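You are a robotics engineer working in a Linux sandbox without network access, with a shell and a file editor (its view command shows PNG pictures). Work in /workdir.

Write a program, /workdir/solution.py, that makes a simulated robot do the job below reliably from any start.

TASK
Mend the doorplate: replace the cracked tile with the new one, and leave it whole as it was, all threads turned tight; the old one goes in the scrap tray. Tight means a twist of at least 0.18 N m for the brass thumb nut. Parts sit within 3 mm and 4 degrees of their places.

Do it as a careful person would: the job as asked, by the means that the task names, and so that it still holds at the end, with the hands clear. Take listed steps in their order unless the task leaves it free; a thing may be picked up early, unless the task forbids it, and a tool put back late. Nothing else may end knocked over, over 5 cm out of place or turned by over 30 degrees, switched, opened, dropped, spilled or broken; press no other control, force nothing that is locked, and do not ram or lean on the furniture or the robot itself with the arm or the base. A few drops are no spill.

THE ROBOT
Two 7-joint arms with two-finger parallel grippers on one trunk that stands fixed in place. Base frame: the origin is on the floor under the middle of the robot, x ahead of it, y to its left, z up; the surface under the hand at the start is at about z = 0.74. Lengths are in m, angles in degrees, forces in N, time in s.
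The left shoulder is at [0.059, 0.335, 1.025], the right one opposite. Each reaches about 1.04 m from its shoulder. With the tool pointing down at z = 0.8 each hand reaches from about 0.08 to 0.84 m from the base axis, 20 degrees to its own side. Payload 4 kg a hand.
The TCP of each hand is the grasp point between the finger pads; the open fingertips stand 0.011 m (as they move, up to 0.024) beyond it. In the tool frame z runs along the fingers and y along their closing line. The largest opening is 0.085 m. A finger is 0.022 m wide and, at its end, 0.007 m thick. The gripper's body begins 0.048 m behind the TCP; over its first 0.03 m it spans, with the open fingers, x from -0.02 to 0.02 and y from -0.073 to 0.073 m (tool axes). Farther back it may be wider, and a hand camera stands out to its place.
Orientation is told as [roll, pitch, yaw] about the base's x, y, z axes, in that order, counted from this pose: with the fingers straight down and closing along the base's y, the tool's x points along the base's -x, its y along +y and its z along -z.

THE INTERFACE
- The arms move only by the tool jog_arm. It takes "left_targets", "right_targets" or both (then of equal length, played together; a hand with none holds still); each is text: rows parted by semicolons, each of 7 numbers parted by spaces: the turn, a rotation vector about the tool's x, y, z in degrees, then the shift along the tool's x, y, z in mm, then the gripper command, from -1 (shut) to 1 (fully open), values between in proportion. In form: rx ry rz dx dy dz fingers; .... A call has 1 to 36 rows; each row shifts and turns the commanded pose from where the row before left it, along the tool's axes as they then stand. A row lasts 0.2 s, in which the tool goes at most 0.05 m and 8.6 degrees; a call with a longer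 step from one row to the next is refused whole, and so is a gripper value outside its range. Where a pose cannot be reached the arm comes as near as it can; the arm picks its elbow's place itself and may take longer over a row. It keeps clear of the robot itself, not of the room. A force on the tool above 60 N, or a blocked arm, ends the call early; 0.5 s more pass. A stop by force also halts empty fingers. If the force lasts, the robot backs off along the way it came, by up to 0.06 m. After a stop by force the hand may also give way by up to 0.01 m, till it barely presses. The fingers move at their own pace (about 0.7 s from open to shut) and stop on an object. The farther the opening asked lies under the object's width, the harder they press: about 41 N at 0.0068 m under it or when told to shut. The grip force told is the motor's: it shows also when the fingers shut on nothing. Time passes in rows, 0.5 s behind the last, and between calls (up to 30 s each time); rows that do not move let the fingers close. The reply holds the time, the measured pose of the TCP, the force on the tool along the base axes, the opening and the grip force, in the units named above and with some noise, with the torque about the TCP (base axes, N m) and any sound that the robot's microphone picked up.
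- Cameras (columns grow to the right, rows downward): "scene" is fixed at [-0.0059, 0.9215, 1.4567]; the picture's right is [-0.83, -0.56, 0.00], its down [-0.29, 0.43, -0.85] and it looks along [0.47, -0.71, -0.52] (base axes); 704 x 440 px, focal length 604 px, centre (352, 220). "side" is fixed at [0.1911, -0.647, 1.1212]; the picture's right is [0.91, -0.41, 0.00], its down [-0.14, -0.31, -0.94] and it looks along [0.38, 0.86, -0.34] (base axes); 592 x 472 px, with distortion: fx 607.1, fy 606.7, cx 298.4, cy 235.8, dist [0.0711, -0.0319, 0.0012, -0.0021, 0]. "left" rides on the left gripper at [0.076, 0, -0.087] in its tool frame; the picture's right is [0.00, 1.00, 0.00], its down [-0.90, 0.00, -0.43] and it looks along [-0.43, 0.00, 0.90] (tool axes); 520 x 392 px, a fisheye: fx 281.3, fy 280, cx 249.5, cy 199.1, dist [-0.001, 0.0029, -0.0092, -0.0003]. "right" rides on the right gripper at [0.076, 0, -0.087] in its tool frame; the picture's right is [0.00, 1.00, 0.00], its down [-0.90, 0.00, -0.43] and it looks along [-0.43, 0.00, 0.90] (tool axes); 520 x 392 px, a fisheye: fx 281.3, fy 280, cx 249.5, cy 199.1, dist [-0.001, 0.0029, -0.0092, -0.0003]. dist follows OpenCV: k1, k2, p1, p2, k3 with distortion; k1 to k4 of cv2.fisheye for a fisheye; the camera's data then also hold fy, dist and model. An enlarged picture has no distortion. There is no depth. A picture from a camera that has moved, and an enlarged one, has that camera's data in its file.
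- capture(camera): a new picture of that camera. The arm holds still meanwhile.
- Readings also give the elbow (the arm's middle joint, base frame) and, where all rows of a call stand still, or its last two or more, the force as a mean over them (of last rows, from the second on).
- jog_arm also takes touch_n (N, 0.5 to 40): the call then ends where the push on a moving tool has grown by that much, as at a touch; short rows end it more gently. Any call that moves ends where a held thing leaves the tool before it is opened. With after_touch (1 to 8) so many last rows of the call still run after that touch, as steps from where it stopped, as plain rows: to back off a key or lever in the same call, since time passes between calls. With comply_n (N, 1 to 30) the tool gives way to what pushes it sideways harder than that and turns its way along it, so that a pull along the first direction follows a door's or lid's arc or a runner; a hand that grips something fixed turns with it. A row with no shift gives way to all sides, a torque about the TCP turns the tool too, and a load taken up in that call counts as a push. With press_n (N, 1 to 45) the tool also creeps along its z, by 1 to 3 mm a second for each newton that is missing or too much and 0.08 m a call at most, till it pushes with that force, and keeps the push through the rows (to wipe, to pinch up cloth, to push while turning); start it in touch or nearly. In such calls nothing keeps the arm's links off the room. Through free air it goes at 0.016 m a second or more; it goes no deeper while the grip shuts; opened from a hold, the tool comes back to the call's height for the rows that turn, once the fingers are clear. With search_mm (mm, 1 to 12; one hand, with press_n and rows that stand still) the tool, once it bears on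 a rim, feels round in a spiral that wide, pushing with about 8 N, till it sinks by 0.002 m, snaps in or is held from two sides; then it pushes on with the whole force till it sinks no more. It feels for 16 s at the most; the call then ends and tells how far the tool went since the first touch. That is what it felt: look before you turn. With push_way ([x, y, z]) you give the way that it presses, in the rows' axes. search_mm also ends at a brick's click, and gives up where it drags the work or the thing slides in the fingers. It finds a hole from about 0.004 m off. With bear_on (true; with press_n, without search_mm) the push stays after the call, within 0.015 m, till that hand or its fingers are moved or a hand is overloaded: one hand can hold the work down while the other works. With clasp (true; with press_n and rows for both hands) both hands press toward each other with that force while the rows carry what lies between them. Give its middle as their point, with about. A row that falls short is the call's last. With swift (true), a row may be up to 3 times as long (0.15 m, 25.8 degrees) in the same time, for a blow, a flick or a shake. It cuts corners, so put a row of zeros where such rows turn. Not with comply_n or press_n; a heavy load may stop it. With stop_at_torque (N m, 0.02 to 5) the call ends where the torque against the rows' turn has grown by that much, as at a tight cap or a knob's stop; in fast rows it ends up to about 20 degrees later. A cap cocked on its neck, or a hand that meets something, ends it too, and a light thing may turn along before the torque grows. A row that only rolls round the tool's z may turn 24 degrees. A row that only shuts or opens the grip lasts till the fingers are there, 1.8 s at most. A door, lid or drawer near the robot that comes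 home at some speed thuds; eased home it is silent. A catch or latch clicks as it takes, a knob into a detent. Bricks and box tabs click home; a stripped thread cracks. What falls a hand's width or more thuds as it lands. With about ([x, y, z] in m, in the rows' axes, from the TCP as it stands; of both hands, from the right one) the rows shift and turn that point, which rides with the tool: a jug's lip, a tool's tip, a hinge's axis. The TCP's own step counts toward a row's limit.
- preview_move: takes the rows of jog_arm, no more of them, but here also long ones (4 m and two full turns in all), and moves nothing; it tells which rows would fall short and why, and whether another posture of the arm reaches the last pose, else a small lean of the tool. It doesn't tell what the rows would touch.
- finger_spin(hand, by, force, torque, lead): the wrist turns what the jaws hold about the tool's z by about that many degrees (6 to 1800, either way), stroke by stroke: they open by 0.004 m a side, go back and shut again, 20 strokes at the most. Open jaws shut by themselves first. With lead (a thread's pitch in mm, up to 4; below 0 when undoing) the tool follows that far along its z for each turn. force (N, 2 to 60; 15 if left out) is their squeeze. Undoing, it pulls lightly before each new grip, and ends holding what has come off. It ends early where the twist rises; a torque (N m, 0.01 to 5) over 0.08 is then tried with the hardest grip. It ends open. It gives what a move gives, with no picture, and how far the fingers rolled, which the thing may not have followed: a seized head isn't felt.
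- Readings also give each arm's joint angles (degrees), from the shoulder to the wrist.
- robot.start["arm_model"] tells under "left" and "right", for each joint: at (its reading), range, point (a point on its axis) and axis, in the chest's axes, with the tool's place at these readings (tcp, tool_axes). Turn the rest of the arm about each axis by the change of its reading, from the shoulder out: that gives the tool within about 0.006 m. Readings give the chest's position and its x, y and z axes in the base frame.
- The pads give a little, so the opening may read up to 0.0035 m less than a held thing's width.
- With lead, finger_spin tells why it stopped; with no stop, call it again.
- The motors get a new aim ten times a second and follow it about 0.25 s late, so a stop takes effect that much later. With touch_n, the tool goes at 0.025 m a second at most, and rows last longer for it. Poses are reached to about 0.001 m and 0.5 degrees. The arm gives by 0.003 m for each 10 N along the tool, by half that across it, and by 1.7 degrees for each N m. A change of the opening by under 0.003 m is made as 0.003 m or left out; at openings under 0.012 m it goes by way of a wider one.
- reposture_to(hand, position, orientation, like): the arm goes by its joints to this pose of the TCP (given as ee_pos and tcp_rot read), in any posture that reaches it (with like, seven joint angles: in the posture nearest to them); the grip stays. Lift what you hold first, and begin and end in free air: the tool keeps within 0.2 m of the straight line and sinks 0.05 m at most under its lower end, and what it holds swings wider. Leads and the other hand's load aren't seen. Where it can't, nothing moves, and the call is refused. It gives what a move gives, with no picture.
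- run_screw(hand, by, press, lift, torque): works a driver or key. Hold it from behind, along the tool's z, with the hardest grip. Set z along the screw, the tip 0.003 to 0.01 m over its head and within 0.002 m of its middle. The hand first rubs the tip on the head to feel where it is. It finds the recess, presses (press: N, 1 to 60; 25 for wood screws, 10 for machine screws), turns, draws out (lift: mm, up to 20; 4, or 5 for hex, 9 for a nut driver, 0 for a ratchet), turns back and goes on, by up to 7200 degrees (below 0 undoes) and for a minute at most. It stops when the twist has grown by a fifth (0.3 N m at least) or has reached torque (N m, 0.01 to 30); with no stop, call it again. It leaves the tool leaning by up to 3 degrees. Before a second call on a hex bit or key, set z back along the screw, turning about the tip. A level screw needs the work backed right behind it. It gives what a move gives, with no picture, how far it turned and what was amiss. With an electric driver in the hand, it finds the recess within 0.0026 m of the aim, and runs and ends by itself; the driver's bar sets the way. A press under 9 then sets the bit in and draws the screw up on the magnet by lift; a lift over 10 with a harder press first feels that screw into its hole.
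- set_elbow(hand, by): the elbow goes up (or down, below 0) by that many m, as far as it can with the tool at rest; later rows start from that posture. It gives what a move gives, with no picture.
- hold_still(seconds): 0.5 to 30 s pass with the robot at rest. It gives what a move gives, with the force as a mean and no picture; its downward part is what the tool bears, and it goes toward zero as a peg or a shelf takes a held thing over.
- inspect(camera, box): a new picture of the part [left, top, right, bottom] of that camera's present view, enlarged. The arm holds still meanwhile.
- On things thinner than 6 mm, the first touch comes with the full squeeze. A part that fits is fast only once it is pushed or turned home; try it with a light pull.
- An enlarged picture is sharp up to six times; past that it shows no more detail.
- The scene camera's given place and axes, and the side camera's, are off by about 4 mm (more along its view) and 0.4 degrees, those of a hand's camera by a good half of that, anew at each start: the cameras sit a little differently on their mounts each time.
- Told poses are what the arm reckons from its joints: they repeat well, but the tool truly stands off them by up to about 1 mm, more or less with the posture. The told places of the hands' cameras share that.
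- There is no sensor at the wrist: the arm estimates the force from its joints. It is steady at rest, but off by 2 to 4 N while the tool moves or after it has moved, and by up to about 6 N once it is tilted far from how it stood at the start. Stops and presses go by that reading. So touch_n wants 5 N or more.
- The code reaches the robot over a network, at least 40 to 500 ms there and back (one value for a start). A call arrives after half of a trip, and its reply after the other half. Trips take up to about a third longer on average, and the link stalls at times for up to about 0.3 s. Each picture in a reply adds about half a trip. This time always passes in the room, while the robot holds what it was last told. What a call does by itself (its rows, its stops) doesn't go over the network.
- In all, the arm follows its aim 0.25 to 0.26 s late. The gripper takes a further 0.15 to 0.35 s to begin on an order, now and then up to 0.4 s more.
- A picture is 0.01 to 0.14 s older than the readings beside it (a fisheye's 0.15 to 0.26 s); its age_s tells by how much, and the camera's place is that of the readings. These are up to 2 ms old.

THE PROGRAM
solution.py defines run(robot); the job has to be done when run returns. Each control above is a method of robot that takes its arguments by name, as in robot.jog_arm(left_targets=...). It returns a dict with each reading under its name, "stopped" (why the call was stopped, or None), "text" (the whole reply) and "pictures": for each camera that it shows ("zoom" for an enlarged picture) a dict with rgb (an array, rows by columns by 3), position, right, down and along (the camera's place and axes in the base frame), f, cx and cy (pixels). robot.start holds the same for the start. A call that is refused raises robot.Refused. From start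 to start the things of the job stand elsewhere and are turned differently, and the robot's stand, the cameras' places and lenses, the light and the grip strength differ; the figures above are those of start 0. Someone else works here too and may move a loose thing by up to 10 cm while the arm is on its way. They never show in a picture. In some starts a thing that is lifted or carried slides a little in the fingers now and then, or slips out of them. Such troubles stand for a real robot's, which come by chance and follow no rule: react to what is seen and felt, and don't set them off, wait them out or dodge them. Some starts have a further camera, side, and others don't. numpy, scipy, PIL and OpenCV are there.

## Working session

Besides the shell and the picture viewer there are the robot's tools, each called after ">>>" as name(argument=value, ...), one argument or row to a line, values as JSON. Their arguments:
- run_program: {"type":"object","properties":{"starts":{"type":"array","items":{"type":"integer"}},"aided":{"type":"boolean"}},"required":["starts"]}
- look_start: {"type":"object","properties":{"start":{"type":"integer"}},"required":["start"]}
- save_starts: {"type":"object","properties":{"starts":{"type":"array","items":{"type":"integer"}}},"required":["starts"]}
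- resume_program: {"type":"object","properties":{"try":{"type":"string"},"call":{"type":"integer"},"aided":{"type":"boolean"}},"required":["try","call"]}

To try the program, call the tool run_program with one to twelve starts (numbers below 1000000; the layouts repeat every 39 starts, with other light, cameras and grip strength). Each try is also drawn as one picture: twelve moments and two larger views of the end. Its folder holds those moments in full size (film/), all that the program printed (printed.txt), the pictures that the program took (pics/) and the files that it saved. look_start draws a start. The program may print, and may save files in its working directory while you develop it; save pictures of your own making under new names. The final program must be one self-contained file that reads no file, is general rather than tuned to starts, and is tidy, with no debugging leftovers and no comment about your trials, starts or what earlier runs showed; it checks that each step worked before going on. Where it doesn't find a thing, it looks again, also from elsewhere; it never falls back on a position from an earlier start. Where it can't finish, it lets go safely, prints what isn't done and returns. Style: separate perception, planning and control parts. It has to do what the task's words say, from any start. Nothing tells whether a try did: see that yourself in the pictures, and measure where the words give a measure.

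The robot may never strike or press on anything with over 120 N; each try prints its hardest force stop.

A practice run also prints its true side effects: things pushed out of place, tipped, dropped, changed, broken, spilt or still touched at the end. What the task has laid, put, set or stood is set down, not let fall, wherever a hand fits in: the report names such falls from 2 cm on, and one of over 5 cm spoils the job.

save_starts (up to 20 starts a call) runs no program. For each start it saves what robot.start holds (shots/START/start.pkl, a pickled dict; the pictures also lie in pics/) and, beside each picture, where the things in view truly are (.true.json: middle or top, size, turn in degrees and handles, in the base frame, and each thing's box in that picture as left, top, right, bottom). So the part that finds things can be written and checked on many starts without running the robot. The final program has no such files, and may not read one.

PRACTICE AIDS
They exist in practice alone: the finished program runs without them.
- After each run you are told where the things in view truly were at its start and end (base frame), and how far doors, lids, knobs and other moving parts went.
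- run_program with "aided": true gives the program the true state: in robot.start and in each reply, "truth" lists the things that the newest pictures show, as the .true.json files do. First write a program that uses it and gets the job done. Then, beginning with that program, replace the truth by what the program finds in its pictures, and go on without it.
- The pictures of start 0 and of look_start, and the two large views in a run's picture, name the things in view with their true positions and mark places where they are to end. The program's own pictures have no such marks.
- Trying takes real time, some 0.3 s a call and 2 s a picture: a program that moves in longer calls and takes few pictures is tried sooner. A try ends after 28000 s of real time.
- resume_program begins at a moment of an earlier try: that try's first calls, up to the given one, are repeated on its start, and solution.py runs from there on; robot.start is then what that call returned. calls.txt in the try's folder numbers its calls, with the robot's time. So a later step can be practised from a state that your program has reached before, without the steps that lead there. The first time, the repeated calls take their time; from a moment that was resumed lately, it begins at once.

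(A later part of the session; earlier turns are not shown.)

>>> resume_program(
  try="012_start0",
  call=228,
  aided=true,
)

```text
start 0: the program ran to its end; ended at 607 s after 58 calls; force stops 0; side effects: tiled frame is still touched; tiled nut is still touched; picture: runs/013_start0/film.png
truly, at the start (base frame, m): doorplate back middle [0.53, 0.012, 0.762], turned -91.0 degrees; new tile middle [0.483, -0.213, 0.752], turned -20.0 degrees; number five tile middle [0.53, 0.061, 0.758], turned -91.0 degrees; number three tile middle [0.529, -0.037, 0.758], turned -91.0 degrees; tile frame middle [0.53, 0.012, 0.769], turned -91.0 degrees; brass thumb nut middle [0.531, 0.103, 0.78], turned -91.0 degrees; brass thumb nut middle [0.528, -0.079, 0.78], turned -91.0 degrees; cracked tile middle [0.53, 0.012, 0.758], turned -91.0 degrees; scrap tray top [0.561, 0.283, 0.744], turned -79.0 degrees; scrap tray middle [0.561, 0.283, 0.752], turned -79.0 degrees; tile board middle [0.584, -0.306, 0.748], turned -93.0 degrees; doorplate leaflet middle [0.794, 0.101, 0.873], turned -86.0 degrees
truly, at the end (base frame, m): doorplate back middle [0.584, -0.008, 0.762], turned -127.0 degrees; new tile middle [0.483, -0.213, 0.752], turned -20.0 degrees; number five tile middle [0.614, 0.032, 0.758], turned -127.0 degrees; number three tile middle [0.556, -0.048, 0.758], turned -127.0 degrees; tile frame middle [0.584, -0.009, 0.769], turned -127.0 degrees; brass thumb nut middle [0.42, -0.18, 0.747], turned -112.0 degrees; brass thumb nut middle [0.53, -0.081, 0.78], turned 147.0 degrees; cracked tile middle [0.585, -0.008, 0.758], turned -127.0 degrees; scrap tray top [0.561, 0.283, 0.744], turned -79.0 degrees; tile board middle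 [0.584, -0.306, 0.748], turned -93.0 degrees; scrap tray middle [0.561, 0.283, 0.752], turned -79.0 degrees; doorplate leaflet middle [0.804, 0.1, 0.873], turned -85.0 degrees
12, 0.13, -0.47] w 0.0244 40.6 []
jog_arm{} t 584.9 [0.5307, -0.081, 0.7989] [0.1, -0.2, 119.3] F [-1.1, -2.6, 12.0] T [-0.02, 0.13, -0.44] w 0.0244 40.8 []
jog_arm{} t 585.9 [0.5307, -0.081, 0.7988] [0.0, -0.2, 121.0] F [-0.5, -1.5, 11.1] T [-0.02, 0.11, -0.32] w 0.0244 41.0 []
jog_arm{} t 586.9 [0.5307, -0.081, 0.7988] [0.0, -0.2, 123.1] F [-1.6, -1.2, 10.8] T [-0.06, 0.02, -0.31] w 0.0244 41.1 []
jog_arm{} t 587.9 [0.5307, -0.081, 0.7988] [0.0, -0.1, 125.2] F [-1.6, -1.4, 10.6] T [-0.07, 0.03, -0.26] w 0.0244 40.9 []
jog_arm{} t 589.0 [0.5308, -0.0809, 0.7988] [0.2, -0.1, 127.3] F [-0.9, -1.9, 10.6] T [0.0, 0.05, -0.22] w 0.0244 40.8 []
   T [('doorp', [0.56, 0.005, 0.762], -108.0), ('brass', [0.531, -0.081, 0.78], -168.0)]
HARD
jog_arm{} t 590.6 [0.5307, -0.081, 0.7985] [0.0, -0.1, 120.2] F [-1.0, -2.0, 9.9] T [0.02, 0.17, 0.03] w 0.0241 41.1 []
jog_arm{} t 591.8 [0.5307, -0.081, 0.7984] [-0.1, -0.1, 112.5] F [1.0, -3.0, 9.3] T [0.21, 0.28, 0.29] w 0.0241 40.8 []
jog_arm{} t 593.0 [0.5308, -0.0809, 0.7982] [0.1, -0.1, 104.9] F [-0.3, -3.2, 9.6] T [0.23, 0.03, 0.46] w 0.0244 40.4 []
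jog_arm{} t 594.2 [0.5317, -0.0811, 0.7981] [0.0, 0.1, 96.7] F [1.9, -3.2, 7.0] T [0.3, 0.16, 0.17] w 0.0244 40.4 []
jog_arm{} t 595.4 [0.5316, -0.0812, 0.7979] [0.0, -0.1, 88.4] F [3.0, -2.2, 8.2] T [0.21, 0.23, 0.22] w 0.0244 40.8 []
jog_arm{} t 596.5 [0.5315, -0.0814, 0.7973] [-0.2, -0.1, 80.6] F [3.5, -2.3, 8.9] T [0.18, 0.14, 0.25] w 0.0248 40.9 []
jog_arm{} t 597.7 [0.531, -0.081, 0.7969] [0.0, 0.0, 72.4] F [0.6, -2.4, 8.9] T [0.22, 0.22, 0.37] w 0.0256 40.7 []
jog_arm{} t 598.9 [0.5309, -0.0806, 0.7968] [0.0, 0.0, 64.4] F [-0.4, -2.0, 9.8] T [0.17, 0.05, 0.12] w 0.026 40.9 []
jog_arm{} t 600.2 [0.531, -0.0806, 0.7968] [0.0, 0.0, 56.0] F [-0.6, -0.8, 10.4] T [0.1, 0.02, -0.07] w 0.0256 40.5 []
jog_arm{} t 601.5 [0.5311, -0.0806, 0.7968] [0.0, 0.0, 47.7] F [-0.3, -1.8, 9.9] T [0.08, -0.08, -0.1] w 0.0248 41.2 []
jog_arm{} t 602.6 [0.5308, -0.0809, 0.7969] [0.0, 0.1, 40.3] F [-0.7, -1.7, 10.4] T [0.09, 0.06, 0.18] w 0.0241 40.6 []
jog_arm{} t 603.8 [0.5311, -0.0804, 0.7968] [0.0, -0.1, 32.7] F [2.2, -0.3, 10.2] T [0.06, 0.22, 0.33] w 0.0248 41.3 []
jog_arm{} t 605.0 [0.5308, -0.0809, 0.7968] [0.0, 0.0, 24.3] F [-0.6, -1.4, 10.1] T [0.09, -0.23, 0.17] w 0.0252 41.0 []
jog_arm{} t 606.2 [0.5311, -0.0807, 0.7968] [0.0, 0.0, 16.4] F [0.9, -1.8, 11.0] T [0.21, 0.05, 0.1] w 0.0256 41.4 []
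   T [('doorp', [0.584, -0.008, 0.762], -127.0), ('brass', [0.53, -0.081, 0.78], 147.0)]
```

```bash
cd /workdir; cat runs/013*/printed.txt | cut -c10-220; tail -1 runs/013*/calls.txt
```

```text
 t 539.1 [0.5305, -0.0811, 0.7987] [-0.1, -0.1, -100.2] F [-0.8, -1.1, 2.4] T [0.16, -0.13, -0.12] w 0.0328 0.0 []
 t 540.5 [0.5304, -0.0811, 0.7983] [-0.2, -0.1, -106.3] F [0.1, -0.6, 3.2] T [-0.05, -0.1, -0.08] w 0.0328 0.1 []
 t 542.1 [0.5306, -0.0814, 0.7986] [-0.2, -0.1, -106.3] F [0.5, -0.8, 3.0] T [-0.05, -0.11, -0.12] w 0.0256 40.9 []
 t 543.7 [0.5306, -0.0814, 0.7985] [-0.2, -0.1, -106.3] F [-1.5, -2.3, 10.4] T [-0.08, -0.05, -0.14] w 0.0256 40.3 []
oorp', [0.534, 0.01, 0.762], -92.0), ('brass', [0.531, -0.081, 0.781], -98.0)]
 t 545.4 [0.5306, -0.0813, 0.7985] [-0.1, -0.1, -112.3] F [-2.2, -4.1, 10.6] T [0.2, -0.2, -0.11] w 0.0256 41.0 []
 t 546.5 [0.5305, -0.0814, 0.7979] [0.0, 0.1, -118.2] F [-0.5, -2.1, 8.8] T [0.04, 0.01, -0.09] w 0.0252 40.8 []
 t 547.7 [0.5306, -0.081, 0.7973] [0.0, -0.1, -124.1] F [-1.0, -2.5, 8.9] T [0.12, 0.06, -0.18] w 0.0241 41.2 []
 t 549.0 [0.5307, -0.081, 0.7973] [0.0, -0.1, -130.4] F [-1.0, -1.8, 8.6] T [0.06, 0.05, -0.01] w 0.0241 41.7 []
 t 550.2 [0.5307, -0.081, 0.7973] [0.0, -0.1, -136.2] F [-1.1, -1.9, 8.7] T [-0.08, -0.05, -0.12] w 0.0241 40.4 []
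 t 551.5 [0.5307, -0.081, 0.7972] [0.0, -0.1, -142.3] F [-0.7, -2.4, 7.6] T [-0.01, 0.06, -0.25] w 0.0241 40.5 []
 t 552.7 [0.5307, -0.081, 0.7972] [0.0, -0.1, -148.2] F [-0.7, -2.0, 8.7] T [-0.1, -0.01, -0.19] w 0.0241 41.2 []
 t 553.9 [0.5307, -0.081, 0.7972] [0.0, -0.1, -154.3] F [-0.2, -1.7, 8.7] T [-0.16, 0.05, -0.14] w 0.0241 41.0 []
 t 555.1 [0.5307, -0.081, 0.7972] [0.0, -0.1, -160.2] F [-0.7, -2.1, 8.3] T [-0.09, -0.07, -0.03] w 0.0241 41.0 []
 t 556.4 [0.5307, -0.081, 0.7972] [0.0, -0.1, -166.2] F [0.0, -3.1, 8.2] T [0.1, 0.17, 0.02] w 0.0241 40.5 []
 t 557.6 [0.5307, -0.081, 0.7972] [0.0, 0.0, -172.0] F [-0.4, -3.1, 9.5] T [0.11, 0.27, -0.03] w 0.0241 40.3 []
 t 558.8 [0.5307, -0.0811, 0.7971] [-0.1, 0.0, -177.8] F [0.3, -2.4, 6.2] T [0.07, 0.07, 0.06] w 0.0241 40.3 []
 t 560.2 [0.5309, -0.0809, 0.7971] [0.0, 0.0, 176.8] F [0.4, -1.7, 9.2] T [-0.04, 0.08, 0.36] w 0.0241 41.0 []
 t 561.4 [0.5315, -0.0807, 0.797] [0.0, 0.0, 170.5] F [1.4, -2.2, 8.2] T [0.24, 0.0, 0.34] w 0.0244 40.8 []
 t 562.6 [0.5314, -0.0807, 0.797] [-0.1, 0.0, 164.3] F [0.7, -2.5, 8.7] T [0.13, 0.05, 0.22] w 0.0248 40.6 []
 t 563.8 [0.5313, -0.081, 0.797] [0.0, 0.0, 158.2] F [-1.9, -2.9, 8.5] T [0.28, -0.33, 0.12] w 0.0248 41.3 []
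 t 565.0 [0.5316, -0.0809, 0.7969] [0.0, 0.0, 152.6] F [1.7, -1.2, 9.0] T [0.07, -0.02, 0.31] w 0.0252 40.3 []
 t 566.2 [0.5312, -0.0807, 0.7969] [0.0, 0.0, 146.4] F [-0.3, -1.6, 10.4] T [0.06, -0.12, 0.25] w 0.0256 40.8 []
 t 567.4 [0.5313, -0.0808, 0.7969] [0.0, 0.0, 140.2] F [-0.3, -2.1, 10.1] T [0.03, -0.07, 0.2] w 0.026 40.9 []
 t 568.6 [0.5314, -0.0808, 0.7969] [0.1, -0.1, 134.0] F [0.2, -1.7, 9.4] T [0.19, 0.07, 0.04] w 0.0256 40.1 []
 t 569.8 [0.5315, -0.081, 0.7969] [0.0, 0.0, 127.8] F [0.0, -2.1, 11.4] T [0.07, 0.02, -0.1] w 0.0252 40.7 []
 t 571.0 [0.5317, -0.0815, 0.7972] [0.0, 0.0, 121.4] F [0.6, -2.7, 11.4] T [0.04, 0.06, -0.27] w 0.0248 40.8 []
 t 572.2 [0.5316, -0.0813, 0.7972] [0.0, 0.0, 116.3] F [1.2, -2.6, 10.6] T [0.15, 0.21, 0.19] w 0.0241 40.6 []
 t 573.4 [0.5321, -0.0817, 0.7972] [0.0, -0.1, 110.3] F [2.6, -2.1, 9.3] T [0.1, 0.03, 0.07] w 0.0244 40.6 []
oorp', [0.559, 0.005, 0.762], -107.0), ('brass', [0.532, -0.082, 0.78], -180.0)]
 t 576.0 [0.5316, -0.081, 0.7986] [0.2, 0.0, 109.9] F [0.4, -0.8, 1.5] T [-0.08, 0.07, -0.14] w 0.0241 40.7 []
 t 578.1 [0.5309, -0.0814, 0.7981] [0.2, 0.1, 109.5] F [1.3, -1.4, 3.5] T [0.15, 0.1, -0.14] w 0.0328 0.1 []
oorp', [0.56, 0.005, 0.762], -108.0), ('brass', [0.531, -0.081, 0.78], 179.0)]

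 t 580.0 [0.5305, -0.0812, 0.7987] [0.3, -0.3, 115.5] F [1.5, -1.8, 3.1] T [0.21, 0.11, -0.18] w 0.0328 0.0 []
 t 581.4 [0.5308, -0.081, 0.7989] [0.2, -0.3, 115.2] F [2.5, -1.0, 3.1] T [0.21, 0.05, -0.3] w 0.0244 40.4 []
 t 582.8 [0.5308, -0.081, 0.7989] [0.2, -0.3, 115.2] F [-0.8, -2.8, 13.9] T [0.18, 0.17, -0.47] w 0.0244 40.5 []
 t 583.9 [0.5308, -0.081, 0.7989] [0.1, -0.3, 116.8] F [-0.7, -2.5, 11.7] T [0.12, 0.13, -0.47] w 0.0244 40.6 []
 t 584.9 [0.5307, -0.081, 0.7989] [0.1, -0.2, 119.3] F [-1.1, -2.6, 12.0] T [-0.02, 0.13, -0.44] w 0.0244 40.8 []
 t 585.9 [0.5307, -0.081, 0.7988] [0.0, -0.2, 121.0] F [-0.5, -1.5, 11.1] T [-0.02, 0.11, -0.32] w 0.0244 41.0 []
 t 586.9 [0.5307, -0.081, 0.7988] [0.0, -0.2, 123.1] F [-1.6, -1.2, 10.8] T [-0.06, 0.02, -0.31] w 0.0244 41.1 []
 t 587.9 [0.5307, -0.081, 0.7988] [0.0, -0.1, 125.2] F [-1.6, -1.4, 10.6] T [-0.07, 0.03, -0.26] w 0.0244 40.9 []
 t 589.0 [0.5308, -0.0809, 0.7988] [0.2, -0.1, 127.3] F [-0.9, -1.9, 10.6] T [0.0, 0.05, -0.22] w 0.0244 40.8 []
oorp', [0.56, 0.005, 0.762], -108.0), ('brass', [0.531, -0.081, 0.78], -168.0)]

 t 590.6 [0.5307, -0.081, 0.7985] [0.0, -0.1, 120.2] F [-1.0, -2.0, 9.9] T [0.02, 0.17, 0.03] w 0.0241 41.1 []
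 t 591.8 [0.5307, -0.081, 0.7984] [-0.1, -0.1, 112.5] F [1.0, -3.0, 9.3] T [0.21, 0.28, 0.29] w 0.0241 40.8 []
 t 593.0 [0.5308, -0.0809, 0.7982] [0.1, -0.1, 104.9] F [-0.3, -3.2, 9.6] T [0.23, 0.03, 0.46] w 0.0244 40.4 []
 t 594.2 [0.5317, -0.0811, 0.7981] [0.0, 0.1, 96.7] F [1.9, -3.2, 7.0] T [0.3, 0.16, 0.17] w 0.0244 40.4 []
 t 595.4 [0.5316, -0.0812, 0.7979] [0.0, -0.1, 88.4] F [3.0, -2.2, 8.2] T [0.21, 0.23, 0.22] w 0.0244 40.8 []
 t 596.5 [0.5315, -0.0814, 0.7973] [-0.2, -0.1, 80.6] F [3.5, -2.3, 8.9] T [0.18, 0.14, 0.25] w 0.0248 40.9 []
 t 597.7 [0.531, -0.081, 0.7969] [0.0, 0.0, 72.4] F [0.6, -2.4, 8.9] T [0.22, 0.22, 0.37] w 0.0256 40.7 []
 t 598.9 [0.5309, -0.0806, 0.7968] [0.0, 0.0, 64.4] F [-0.4, -2.0, 9.8] T [0.17, 0.05, 0.12] w 0.026 40.9 []
 t 600.2 [0.531, -0.0806, 0.7968] [0.0, 0.0, 56.0] F [-0.6, -0.8, 10.4] T [0.1, 0.02, -0.07] w 0.0256 40.5 []
 t 601.5 [0.5311, -0.0806, 0.7968] [0.0, 0.0, 47.7] F [-0.3, -1.8, 9.9] T [0.08, -0.08, -0.1] w 0.0248 41.2 []
 t 602.6 [0.5308, -0.0809, 0.7969] [0.0, 0.1, 40.3] F [-0.7, -1.7, 10.4] T [0.09, 0.06, 0.18] w 0.0241 40.6 []
 t 603.8 [0.5311, -0.0804, 0.7968] [0.0, -0.1, 32.7] F [2.2, -0.3, 10.2] T [0.06, 0.22, 0.33] w 0.0248 41.3 []
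 t 605.0 [0.5308, -0.0809, 0.7968] [0.0, 0.0, 24.3] F [-0.6, -1.4, 10.1] T [0.09, -0.23, 0.17] w 0.0252 41.0 []
 t 606.2 [0.5311, -0.0807, 0.7968] [0.0, 0.0, 16.4] F [0.9, -1.8, 11.0] T [0.21, 0.05, 0.1] w 0.0256 41.4 []
oorp', [0.584, -0.008, 0.762], -127.0), ('brass', [0.53, -0.081, 0.78], 147.0)]
286 606.5 s inspect
```

```bash
cd /workdir
cat > dev/ctl.py <<'E'
import numpy as np, pickle
from scipy.spatial.transform import Rotation as Rot
np.set_printoptions(precision=4,suppress=True,linewidth=160)
DOWN=np.diag([-1.,1,-1])
def rot_of(yaw,lean=(0,0)): return Rot.from_rotvec([lean[0],lean[1],0],degrees=True).as_matrix()@Rot.from_euler('z',yaw,degrees=True).as_matrix()@DOWN
def near(a,b,period=360): return a+period*round((b-a)/period)
class Hand:
    def __init__(s,robot,side):
        s.robot=robot; s.side=side; s.r=robot.start; s.sign=1 if side=='left' else -1
        s.shoulder=np.array([0.059,0.335*s.sign,1.025])
        s.aim=s.pos; s.aim_rot=s.rot; s.lean=np.zeros(2); s.opening=0.085
        s.yaw=near(s.r[side+'_tcp_rot'][2],s.mid_yaw(s.aim)-s.sign*s.r[side+'_joint angles'][6])
    pos=property(lambda s:np.array(s.r[s.side+'_ee_pos']))
    rot=property(lambda s:Rot.from_euler('xyz',s.r[s.side+'_tcp_rot'],degrees=True).as_matrix()@DOWN)
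    def mid_yaw(s,p): return np.degrees(np.arctan2(*(np.array(p[:2])-s.shoulder[:2])[::-1]))+180*s.sign
    def move(s,p,yaw=None,lean=(0,0),opening=None,step=0.045,still=0,**k):
        p=np.array(p,float); yaw=s.yaw if yaw is None else near(yaw,s.mid_yaw(p)); lean=np.array(lean,float)
        if opening is not None: s.opening=opening
        n=int(max(1,np.ceil(np.linalg.norm(p-s.aim)/step),np.ceil(np.hypot(yaw-s.yaw,np.linalg.norm(lean-s.lean))/8)))
        rows=[];p0=s.aim.copy()
        for t in list(np.arange(1,n+1)/n):
            R=rot_of(s.yaw+t*(yaw-s.yaw),s.lean+t*(lean-s.lean))
            rv=np.round(Rot.from_matrix(s.aim_rot.T@R).as_rotvec(degrees=True),1); d=np.round(s.aim_rot.T@(p0+t*(p-p0)-s.aim)*1000,1)
            s.aim=s.aim+s.aim_rot@d/1000; s.aim_rot=s.aim_rot@Rot.from_rotvec(rv,degrees=True).as_matrix()
            rows.append([*rv,*d])
        rows+=[[0]*6]*still; s.yaw=yaw; s.lean=lean
        for i in range(0,len(rows),36):
            s.r=s.robot.jog_arm(**{s.side+'_targets':';'.join(' '.join('%.1f'%v for v in r)+' %.3f'%(s.opening/0.0425-1) for r in rows[i:i+36])},**k)
        print(s.side,'t',s.r['time_s'],p,round(yaw),'err',np.round((s.pos-s.aim)*1000,1),np.round(Rot.from_matrix(s.rot@s.aim_rot.T).as_rotvec(degrees=True),1),s.r[s.side+'_joint angles'],s.r['stopped'])
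E
cat dev/ctl.py > solution.py; cat >> solution.py <<'E'
def run(robot):
    T={t['name']:t for t in robot.start['truth'] if 'centre' in t}
    L=Hand(robot,'left'); R=Hand(robot,'right'); log=[]
    def pic(H,tag,box=None):
        z=robot.inspect(camera=H.side,box=box) if box else robot.capture(camera=H.side)
        log.append(dict(tag=tag,side=H.side,pic=list(z['pictures'].values())[0],r={k:v for k,v in z.items() if k not in('pictures','text')}))
    L.move([0.36,0.40,1.0],0,opening=0.04,still=2)
    pic(L,'fing',[150,200,350,380])
    b=T['doorplate back']; c=np.array([*b['centre'][:2],0.86]); y=b['yaw']
    R.move([*R.aim[:2],1.0])
    for k,dy in enumerate((90,0,-90,-180)):
        R.move(c+[0,0,0.02*(k%2)],y+dy,still=2,opening=(0.085,0.066,0.04,0.075)[k])
        pic(R,'plate',[70,20,430,340])
        pic(R,'fing',[120,200,380,380] if k!=2 else [150,200,350,380])
    if 'new tile' in T:
        t=np.array(T['new tile']['centre'])
        if np.linalg.norm(t[:2]-R.shoulder[:2])<0.7:
            for dy in (-30,-210):
                R.move([t[0],t[1],0.84],R.mid_yaw(t)+180+dy,opening=0.075,still=2)
                pic(R,'tile',[170,110,330,270])
    pickle.dump(dict(log=log,truth=T),open('data.pkl','wb'))
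E
```

```text
(no output)
```

>>> run_program(
  starts=[0,2,3,9,13,21],
  aided=true,
)

```text
start 0: the program ran to its end; ended at 44 s after 20 calls; force stops 0; side effects: none; picture: runs/014_start0/film.png
truly, at the start (base frame, m): doorplate back middle [0.53, 0.012, 0.762], turned -91.0 degrees; new tile middle [0.483, -0.213, 0.752], turned -20.0 degrees; number five tile middle [0.53, 0.061, 0.758], turned -91.0 degrees; number three tile middle [0.529, -0.037, 0.758], turned -91.0 degrees; tile frame middle [0.53, 0.012, 0.769], turned -91.0 degrees; brass thumb nut middle [0.531, 0.103, 0.78], turned -91.0 degrees; brass thumb nut middle [0.528, -0.079, 0.78], turned -91.0 degrees; cracked tile middle [0.53, 0.012, 0.758], turned -91.0 degrees; scrap tray top [0.561, 0.283, 0.744], turned -79.0 degrees; scrap tray middle [0.561, 0.283, 0.752], turned -79.0 degrees; tile board middle [0.584, -0.306, 0.748], turned -93.0 degrees; doorplate leaflet middle [0.794, 0.101, 0.873], turned -86.0 degrees
truly, at the end (base frame, m): doorplate back middle [0.53, 0.012, 0.762], turned -91.0 degrees; new tile middle [0.483, -0.213, 0.752], turned -20.0 degrees; number five tile middle [0.53, 0.061, 0.758], turned -91.0 degrees; number three tile middle [0.529, -0.037, 0.758], turned -91.0 degrees; tile frame middle [0.53, 0.012, 0.769], turned -91.0 degrees; brass thumb nut middle [0.531, 0.103, 0.78], turned -91.0 degrees; brass thumb nut middle [0.528, -0.079, 0.78], turned -91.0 degrees; cracked tile middle [0.53, 0.012, 0.758], turned -91.0 degrees; scrap tray top [0.561, 0.283, 0.744], turned -79.0 degrees; tile board middle [0.584, -0.306, 0.748], turned -93.0 degrees; scrap tray middle [0.561, 0.283, 0.752], turned -79.0 degrees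; doorplate leaflet middle [0.794, 0.101, 0.873], turned -86.0 degrees
left t 10.9 [0.36 0.4  1.  ] 360 err [0.3 0.3 0.4] [ 0.  -0.2  0.1] [5.6, 2.8, 20.1, 112.8, -1.1, 64.3, -165.2] None
right t 12.4 [ 0.5024 -0.2071  1.    ] 0 err [-0.5  0.  -0.1] [ 0.  0. -0.] [-15.9, 31.0, -50.7, 85.4, 24.4, 75.1, 142.9] None
right t 14.8 [0.53  0.012 0.86 ] -1 err [-0.7 -0.2 -0.7] [ 0.  0. -0.] [16.8, 52.7, -40.6, 70.9, 33.9, 68.1, 120.7] None
right t 19.3 [0.53  0.012 0.88 ] -91 err [-0.4 -0.8 -0.1] [ 0.1  0.2 -0.2] [25.9, 46.7, -19.9, 69.7, 15.5, 66.3, 42.5] None
right t 23.8 [0.53  0.012 0.86 ] -181 err [ 0.1  0.  -0.1] [-0.  -0.1 -0.1] [37.2, 46.0, 2.5, 71.9, -2.0, 62.1, -35.6] None
right t 28.3 [0.53  0.012 0.88 ] -271 err [-0.3 -0.2 -0.6] [ 0.1 -0.1  0.2] [48.4, 46.0, 24.7, 71.3, -19.1, 66.6, -113.6] None
right t 37.0 [ 0.483 -0.213  0.84 ] -14 err [-0.1 -0.4 -0.3] [ 0.1 -0.1  0.1] [-12.8, 40.4, -43.2, 103.9, 35.5, 49.9, 118.8] None
right t 43.2 [ 0.483 -0.213  0.84 ] -194 err [-0.3 -0.8 -0.2] [ 0.   0.  -0.1] [19.0, 32.3, 5.5, 105.1, -4.4, 42.7, -25.1] None

start 2: the program ran to its end; ended at 37 s after 20 calls; force stops 0; side effects: none; picture: runs/014_start2/film.png
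truly, at the start (base frame, m): doorplate back middle [0.441, -0.076, 0.762], turned -70.0 degrees; new tile middle [0.5, -0.349, 0.754], turned -153.0 degrees; number five tile middle [0.424, -0.03, 0.758], turned -70.0 degrees; number three tile middle [0.458, -0.122, 0.758], turned -70.0 degrees; tile frame middle [0.441, -0.076, 0.769], turned -70.0 degrees; brass thumb nut middle [0.41, 0.01, 0.78], turned -70.0 degrees; brass thumb nut middle [0.472, -0.161, 0.78], turned -70.0 degrees; cracked tile middle [0.441, -0.076, 0.758], turned -70.0 degrees; scrap tray top [0.534, 0.208, 0.744], turned -80.0 degrees; scrap tray middle [0.534, 0.208, 0.752], turned -80.0 degrees; doorplate leaflet middle [0.761, -0.003, 0.873], turned -98.0 degrees; tile board middle [0.573, -0.397, 0.748], turned -90.0 degrees
truly, at the end (base frame, m): doorplate back middle [0.441, -0.076, 0.762], turned -70.0 degrees; new tile middle [0.5, -0.349, 0.754], turned -153.0 degrees; number five tile middle [0.424, -0.03, 0.758], turned -70.0 degrees; number three tile middle [0.458, -0.122, 0.758], turned -70.0 degrees; tile frame middle [0.441, -0.076, 0.769], turned -70.0 degrees; brass thumb nut middle [0.41, 0.01, 0.78], turned -70.0 degrees; brass thumb nut middle [0.472, -0.161, 0.78], turned -70.0 degrees; cracked tile middle [0.441, -0.076, 0.758], turned -70.0 degrees; scrap tray top [0.534, 0.208, 0.744], turned -80.0 degrees; tile board middle [0.573, -0.397, 0.748], turned -90.0 degrees; scrap tray middle [0.534, 0.208, 0.752], turned -80.0 degrees; doorplate leaflet middle [0.761, -0.003, 0.873], turned -98.0 degrees
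left t 10.6 [0.36 0.4  1.  ] 360 err [-0.3  0.1  0.1] [-0.1 -0.3  0.1] [-4.3, 2.9, 9.8, 112.7, -0.7, 64.3, -165.8] None
right t 11.7 [ 0.427  -0.1703  1.    ] 0 err [0.2 0.4 0.4] [-0.1  0.1  0. ] [-8.7, 20.8, -44.0, 96.2, 15.3, 69.4, 141.2] None
right t 13.5 [ 0.441 -0.076  0.86 ] 20 err [ 0.2  0.1 -0.4] [-0.   0.1  0. ] [7.6, 39.5, -41.0, 98.7, 31.1, 53.8, 139.0] None
right t 17.1 [ 0.441 -0.076  0.88 ] -70 err [ 0.6 -0.2  0.6] [ 0.  -0.  -0.1] [20.9, 32.1, -18.8, 97.8, 12.5, 52.1, 65.2] None
right t 20.8 [ 0.441 -0.076  0.86 ] -160 err [ 0.3  0.4 -0.1] [-0.   0.1 -0.1] [37.8, 32.3, 6.3, 99.8, -4.5, 48.2, -9.5] None
right t 24.5 [ 0.441 -0.076  0.88 ] -250 err [0.  0.6 0. ] [-0.  -0.   0.1] [53.7, 32.5, 30.1, 99.3, -19.6, 53.5, -85.5] None
right t 31.4 [ 0.5   -0.349  0.84 ] -32 err [0.7 0.2 0.6] [-0.2  0.1 -0. ] [-20.9, 36.0, -27.4, 103.5, 22.4, 46.0, 130.3] None
right t 37.1 [ 0.5   -0.349  0.84 ] -212 err [0.2 0.1 0.4] [ 0.1  0.  -0.1] [12.3, 33.4, 21.9, 105.1, -17.1, 44.7, -13.3] None

start 3: the program ran to its end; ended at 42 s after 20 calls; force stops 0; side effects: none; picture: runs/014_start3/film.png
truly, at the start (base frame, m): doorplate back middle [0.382, -0.074, 0.762], turned -93.0 degrees; new tile middle [0.519, -0.264, 0.753], turned -25.0 degrees; number five tile middle [0.385, -0.025, 0.758], turned -93.0 degrees; number three tile middle [0.38, -0.123, 0.758], turned -93.0 degrees; tile frame middle [0.382, -0.074, 0.769], turned -93.0 degrees; brass thumb nut middle [0.387, 0.017, 0.78], turned -93.0 degrees; brass thumb nut middle [0.378, -0.165, 0.78], turned -93.0 degrees; cracked tile middle [0.382, -0.074, 0.758], turned -93.0 degrees; scrap tray top [0.535, 0.197, 0.744], turned -74.0 degrees; scrap tray middle [0.535, 0.197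, 0.752], turned -74.0 degrees; tile board middle [0.499, -0.408, 0.748], turned -97.0 degrees; doorplate leaflet middle [0.785, -0.032, 0.873], turned -84.0 degrees
truly, at the end (base frame, m): doorplate back middle [0.382, -0.074, 0.762], turned -93.0 degrees; new tile middle [0.519, -0.264, 0.753], turned -25.0 degrees; number five tile middle [0.385, -0.025, 0.758], turned -93.0 degrees; number three tile middle [0.38, -0.123, 0.758], turned -93.0 degrees; tile frame middle [0.382, -0.074, 0.769], turned -93.0 degrees; brass thumb nut middle [0.387, 0.017, 0.78], turned -93.0 degrees; brass thumb nut middle [0.378, -0.165, 0.78], turned -93.0 degrees; cracked tile middle [0.382, -0.074, 0.758], turned -93.0 degrees; scrap tray top [0.535, 0.197, 0.744], turned -74.0 degrees; tile board middle [0.499, -0.408, 0.748], turned -97.0 degrees; doorplate leaflet middle [0.785, -0.032, 0.873], turned -84.0 degrees; scrap tray middle [0.535, 0.197, 0.752], turned -74.0 degrees
left t 10.8 [0.36 0.4  1.  ] 360 err [ 0.4 -0.3  0.1] [-0.2  0.  -0. ] [15.2, 3.0, 30.4, 112.9, -1.9, 64.6, -164.0] None
right t 12.2 [ 0.4937 -0.2269  1.    ] 0 err [-0.1 -0.4 -0.1] [ 0.  -0.1  0. ] [-23.7, 33.0, -60.5, 87.9, 29.2, 76.2, 140.2] None
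right t 14.5 [ 0.382 -0.074  0.86 ] -3 err [-0.5  0.   0.2] [ 0.1 -0.   0. ] [4.8, 38.0, -50.5, 107.8, 36.9, 52.0, 103.8] None
right t 18.8 [ 0.382 -0.074  0.88 ] -93 err [ 0.2 -0.2  0.1] [-0.  -0.1 -0.1] [18.8, 28.6, -27.5, 106.8, 17.2, 48.7, 32.0] None
right t 23.1 [ 0.382 -0.074  0.86 ] -183 err [ 0.4 -0.4  0. ] [0.3 0.2 0.2] [35.8, 27.7, -2.9, 108.9, 1.4, 43.4, -42.3] None
right t 27.3 [ 0.382 -0.074  0.88 ] -273 err [-0.5  0.2  0.4] [ 0.1 -0.1  0.1] [54.2, 26.2, 21.8, 108.2, -12.8, 47.9, -118.7] None
right t 35.6 [ 0.519 -0.264  0.84 ] -21 err [-0. -0.  0.] [0.  0.  0.1] [-18.9, 43.0, -43.4, 98.7, 35.9, 53.1, 119.7] None
right t 41.6 [ 0.519 -0.264  0.84 ] -201 err [-0.5 -0.4  0.2] [0.2 0.2 0.1] [11.2, 34.7, 5.0, 100.0, -4.3, 45.6, -25.1] None

start 9: the program ran to its end; ended at 41 s after 20 calls; force stops 0; side effects: none; picture: runs/014_start9/film.png
truly, at the start (base frame, m): doorplate back middle [0.384, -0.018, 0.762], turned -87.0 degrees; new tile middle [0.569, -0.301, 0.754], turned -50.0 degrees; number five tile middle [0.381, 0.031, 0.758], turned -87.0 degrees; number three tile middle [0.386, -0.066, 0.758], turned -87.0 degrees; tile frame middle [0.384, -0.018, 0.769], turned -87.0 degrees; brass thumb nut middle [0.379, 0.073, 0.78], turned -87.0 degrees; brass thumb nut middle [0.389, -0.108, 0.78], turned -87.0 degrees; cracked tile middle [0.384, -0.018, 0.758], turned -87.0 degrees; scrap tray top [0.536, 0.265, 0.744], turned -113.0 degrees; tile board middle [0.573, -0.347, 0.748], turned -90.0 degrees; scrap tray middle [0.536, 0.265, 0.752], turned -113.0 degrees; doorplate leaflet middle [0.795, 0.043, 0.873], turned -83.0 degrees
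truly, at the end (base frame, m): doorplate back middle [0.384, -0.018, 0.762], turned -87.0 degrees; new tile middle [0.569, -0.301, 0.754], turned -50.0 degrees; number five tile middle [0.381, 0.031, 0.758], turned -87.0 degrees; number three tile middle [0.386, -0.066, 0.758], turned -87.0 degrees; tile frame middle [0.384, -0.018, 0.769], turned -87.0 degrees; brass thumb nut middle [0.379, 0.073, 0.78], turned -87.0 degrees; brass thumb nut middle [0.389, -0.108, 0.78], turned -87.0 degrees; cracked tile middle [0.384, -0.018, 0.758], turned -87.0 degrees; scrap tray top [0.536, 0.265, 0.744], turned -113.0 degrees; tile board middle [0.573, -0.347, 0.748], turned -90.0 degrees; scrap tray middle [0.536, 0.265, 0.752], turned -113.0 degrees; doorplate leaflet middle [0.795, 0.043, 0.873], turned -83.0 degrees
left t 10.8 [0.36 0.4  1.  ] 360 err [ 0.1 -0.4 -0.1] [-0.1 -0.2 -0.2] [-17.9, 3.4, -4.7, 112.2, 0.1, 64.3, -166.6] None
right t 11.9 [ 0.5174 -0.1655  1.    ] 0 err [-0.4 -0.1 -0.4] [0. 0. 0.] [-6.2, 32.7, -44.0, 80.0, 22.8, 76.3, 141.5] None
right t 14.3 [ 0.384 -0.018  0.86 ] 3 err [-0.3 -0.5 -0.7] [-0.3 -0.  -0.3] [18.3, 38.2, -39.7, 100.3, 30.0, 52.7, 112.0] None
right t 18.4 [ 0.384 -0.018  0.88 ] -87 err [ 0.5 -0.4  0.2] [-0.1 -0.  -0.1] [32.0, 31.1, -17.3, 99.5, 11.5, 51.2, 38.7] None
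right t 22.6 [ 0.384 -0.018  0.86 ] -177 err [ 0.2 -0.6 -0.2] [0.1 0.1 0.2] [47.8, 31.4, 6.2, 101.7, -4.6, 47.2, -36.2] None
right t 26.7 [ 0.384 -0.018  0.88 ] -267 err [-0.3 -0.5 -0.5] [ 0.  -0.1 -0.1] [65.6, 31.9, 32.4, 101.2, -20.7, 52.9, -111.5] None
right t 34.7 [ 0.569 -0.301  0.84 ] -26 err [-0.2 -0.3 -0. ] [ 0.  -0.2  0.1] [-15.7, 43.9, -31.9, 89.6, 26.9, 54.1, 129.1] None
right t 40.8 [ 0.569 -0.301  0.84 ] -206 err [-0.1 -0.8  0.5] [ 0.1 -0.   0.2] [13.0, 39.8, 16.3, 90.7, -13.4, 51.3, -17.9] None

start 13: the program ran to its end; ended at 44 s after 20 calls; force stops 0; side effects: none; picture: runs/014_start13/film.png
truly, at the start (base frame, m): doorplate back middle [0.519, -0.077, 0.762], turned -113.0 degrees; new tile middle [0.489, -0.31, 0.754], turned -3.0 degrees; number five tile middle [0.538, -0.032, 0.758], turned -113.0 degrees; number three tile middle [0.5, -0.122, 0.758], turned -113.0 degrees; tile frame middle [0.519, -0.077, 0.769], turned -113.0 degrees; brass thumb nut middle [0.555, 0.007, 0.78], turned -113.0 degrees; brass thumb nut middle [0.484, -0.161, 0.78], turned -113.0 degrees; cracked tile middle [0.519, -0.077, 0.758], turned -113.0 degrees; scrap tray top [0.557, 0.188, 0.744], turned -71.0 degrees; scrap tray middle [0.557, 0.188, 0.752], turned -71.0 degrees; tile board middle [0.531, -0.437, 0.748], turned -103.0 degrees; doorplate leaflet middle [0.748, -0.006, 0.873], turned -89.0 degrees
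truly, at the end (base frame, m): doorplate back middle [0.519, -0.077, 0.762], turned -113.0 degrees; new tile middle [0.489, -0.31, 0.754], turned -3.0 degrees; number five tile middle [0.538, -0.032, 0.758], turned -113.0 degrees; number three tile middle [0.5, -0.122, 0.758], turned -113.0 degrees; tile frame middle [0.519, -0.077, 0.769], turned -113.0 degrees; brass thumb nut middle [0.555, 0.007, 0.78], turned -113.0 degrees; brass thumb nut middle [0.484, -0.161, 0.78], turned -113.0 degrees; cracked tile middle [0.519, -0.077, 0.758], turned -113.0 degrees; scrap tray top [0.557, 0.188, 0.744], turned -71.0 degrees; tile board middle [0.531, -0.437, 0.748], turned -103.0 degrees; scrap tray middle [0.557, 0.188, 0.752], turned -71.0 degrees; doorplate leaflet middle [0.748, -0.006, 0.873], turned -89.0 degrees
left t 10.9 [0.36 0.4  1.  ] 360 err [ 0.1 -0.2 -0.3] [ 0.1 -0.1  0.1] [14.5, 2.8, 29.3, 113.2, -1.4, 64.3, -164.7] None
right t 12.4 [ 0.4593 -0.2907  1.    ] 0 err [-0.2  0.5 -0.4] [-0.1  0.1  0. ] [-42.6, 39.6, -83.2, 95.7, 39.8, 81.4, 134.2] None
right t 14.8 [ 0.519 -0.077  0.86 ] -23 err [0.2 0.  0.1] [0.1 0.1 0.2] [-1.1, 53.6, -58.4, 84.3, 47.2, 68.8, 93.1] None
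right t 19.3 [ 0.519 -0.077  0.88 ] -113 err [-0.2  0.1  0.1] [-0.  -0.  -0.1] [7.5, 43.8, -37.9, 83.4, 28.6, 62.6, 15.9] None
right t 23.9 [ 0.519 -0.077  0.86 ] -203 err [-0.3  0.2  0.1] [-0.1  0.1  0. ] [20.3, 40.5, -14.3, 85.2, 11.1, 55.8, -60.6] None
right t 28.6 [ 0.519 -0.077  0.88 ] -293 err [-0.3 -0.2  0.2] [ 0.  -0.2  0.3] [34.4, 37.7, 9.4, 84.9, -6.7, 57.7, -136.1] None
right t 37.6 [ 0.489 -0.31   0.84 ] -27 err [-0.1 -0.5  0.3] [0.1 0.  0.1] [-34.8, 48.2, -61.3, 105.2, 49.9, 58.5, 105.9] None
right t 43.9 [ 0.489 -0.31   0.84 ] -207 err [-0.3 -0.3  0. ] [ 0.2 -0.1 -0. ] [-7.8, 32.5, -14.6, 106.4, 11.3, 42.3, -39.7] None

start 21: the program ran to its end; ended at 42 s after 20 calls; force stops 0; side effects: none; picture: runs/014_start21/film.png
truly, at the start (base frame, m): doorplate back middle [0.398, -0.084, 0.762], turned -81.0 degrees; new tile middle [0.478, -0.349, 0.754], turned 33.0 degrees; number five tile middle [0.391, -0.036, 0.758], turned -81.0 degrees; number three tile middle [0.406, -0.133, 0.758], turned -81.0 degrees; tile frame middle [0.398, -0.084, 0.769], turned -81.0 degrees; brass thumb nut middle [0.385, 0.006, 0.78], turned -81.0 degrees; brass thumb nut middle [0.412, -0.174, 0.78], turned -81.0 degrees; cracked tile middle [0.398, -0.084, 0.758], turned -81.0 degrees; scrap tray top [0.543, 0.185, 0.744], turned -84.0 degrees; scrap tray middle [0.543, 0.185, 0.752], turned -84.0 degrees; doorplate leaflet middle [0.746, -0.004, 0.873], turned -93.0 degrees; tile board middle [0.564, -0.413, 0.748], turned -100.0 degrees
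truly, at the end (base frame, m): doorplate back middle [0.398, -0.084, 0.762], turned -81.0 degrees; new tile middle [0.478, -0.349, 0.754], turned 33.0 degrees; number five tile middle [0.391, -0.036, 0.758], turned -81.0 degrees; number three tile middle [0.406, -0.133, 0.758], turned -81.0 degrees; tile frame middle [0.398, -0.084, 0.769], turned -81.0 degrees; brass thumb nut middle [0.385, 0.006, 0.78], turned -81.0 degrees; brass thumb nut middle [0.412, -0.174, 0.78], turned -81.0 degrees; cracked tile middle [0.398, -0.084, 0.758], turned -81.0 degrees; scrap tray top [0.543, 0.185, 0.744], turned -84.0 degrees; tile board middle [0.564, -0.413, 0.748], turned -100.0 degrees; scrap tray middle [0.543, 0.185, 0.752], turned -84.0 degrees; doorplate leaflet middle [0.746, -0.004, 0.873], turned -93.0 degrees
left t 11.0 [0.36 0.4  1.  ] 360 err [ 0.3 -0.5  0. ] [ 0.1 -0.2  0. ] [14.9, 2.7, 29.7, 113.1, -1.5, 64.3, -164.5] None
right t 12.6 [ 0.483  -0.2494  1.    ] 0 err [-0.2  0.2 -0.2] [0. 0. 0.] [-28.7, 31.8, -62.7, 90.7, 28.9, 75.4, 142.0] None
right t 15.0 [ 0.398 -0.084  0.86 ] 9 err [-0.  -0.1 -0.4] [ 0.1 -0.2 -0.2] [1.1, 40.2, -53.7, 106.6, 40.0, 54.1, 115.5] None
right t 19.2 [ 0.398 -0.084  0.88 ] -81 err [-0.2  0.1 -0.2] [-0.   0.1  0.1] [14.1, 30.2, -31.3, 105.3, 19.9, 50.0, 44.2] None
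right t 23.4 [ 0.398 -0.084  0.86 ] -171 err [-0.3 -0.1  0.5] [0. 0. 0.] [31.5, 28.5, -6.1, 107.5, 4.1, 44.3, -30.8] None
right t 27.6 [ 0.398 -0.084  0.88 ] -261 err [ 0.2  0.4 -0. ] [ 0.1 -0.1  0.3] [48.9, 26.7, 18.2, 106.8, -11.0, 48.1, -105.9] None
right t 35.3 [ 0.478 -0.349  0.84 ] -32 err [0.2 0.2 0.2] [-0.1 -0.2 -0.1] [-30.2, 37.5, -40.9, 107.8, 33.2, 47.1, 119.7] None
right t 41.3 [ 0.478 -0.349  0.84 ] -212 err [-0.3 -0.2  0.1] [ 0.   0.2 -0.2] [3.3, 30.5, 8.6, 108.9, -6.5, 41.3, -23.0] None
```

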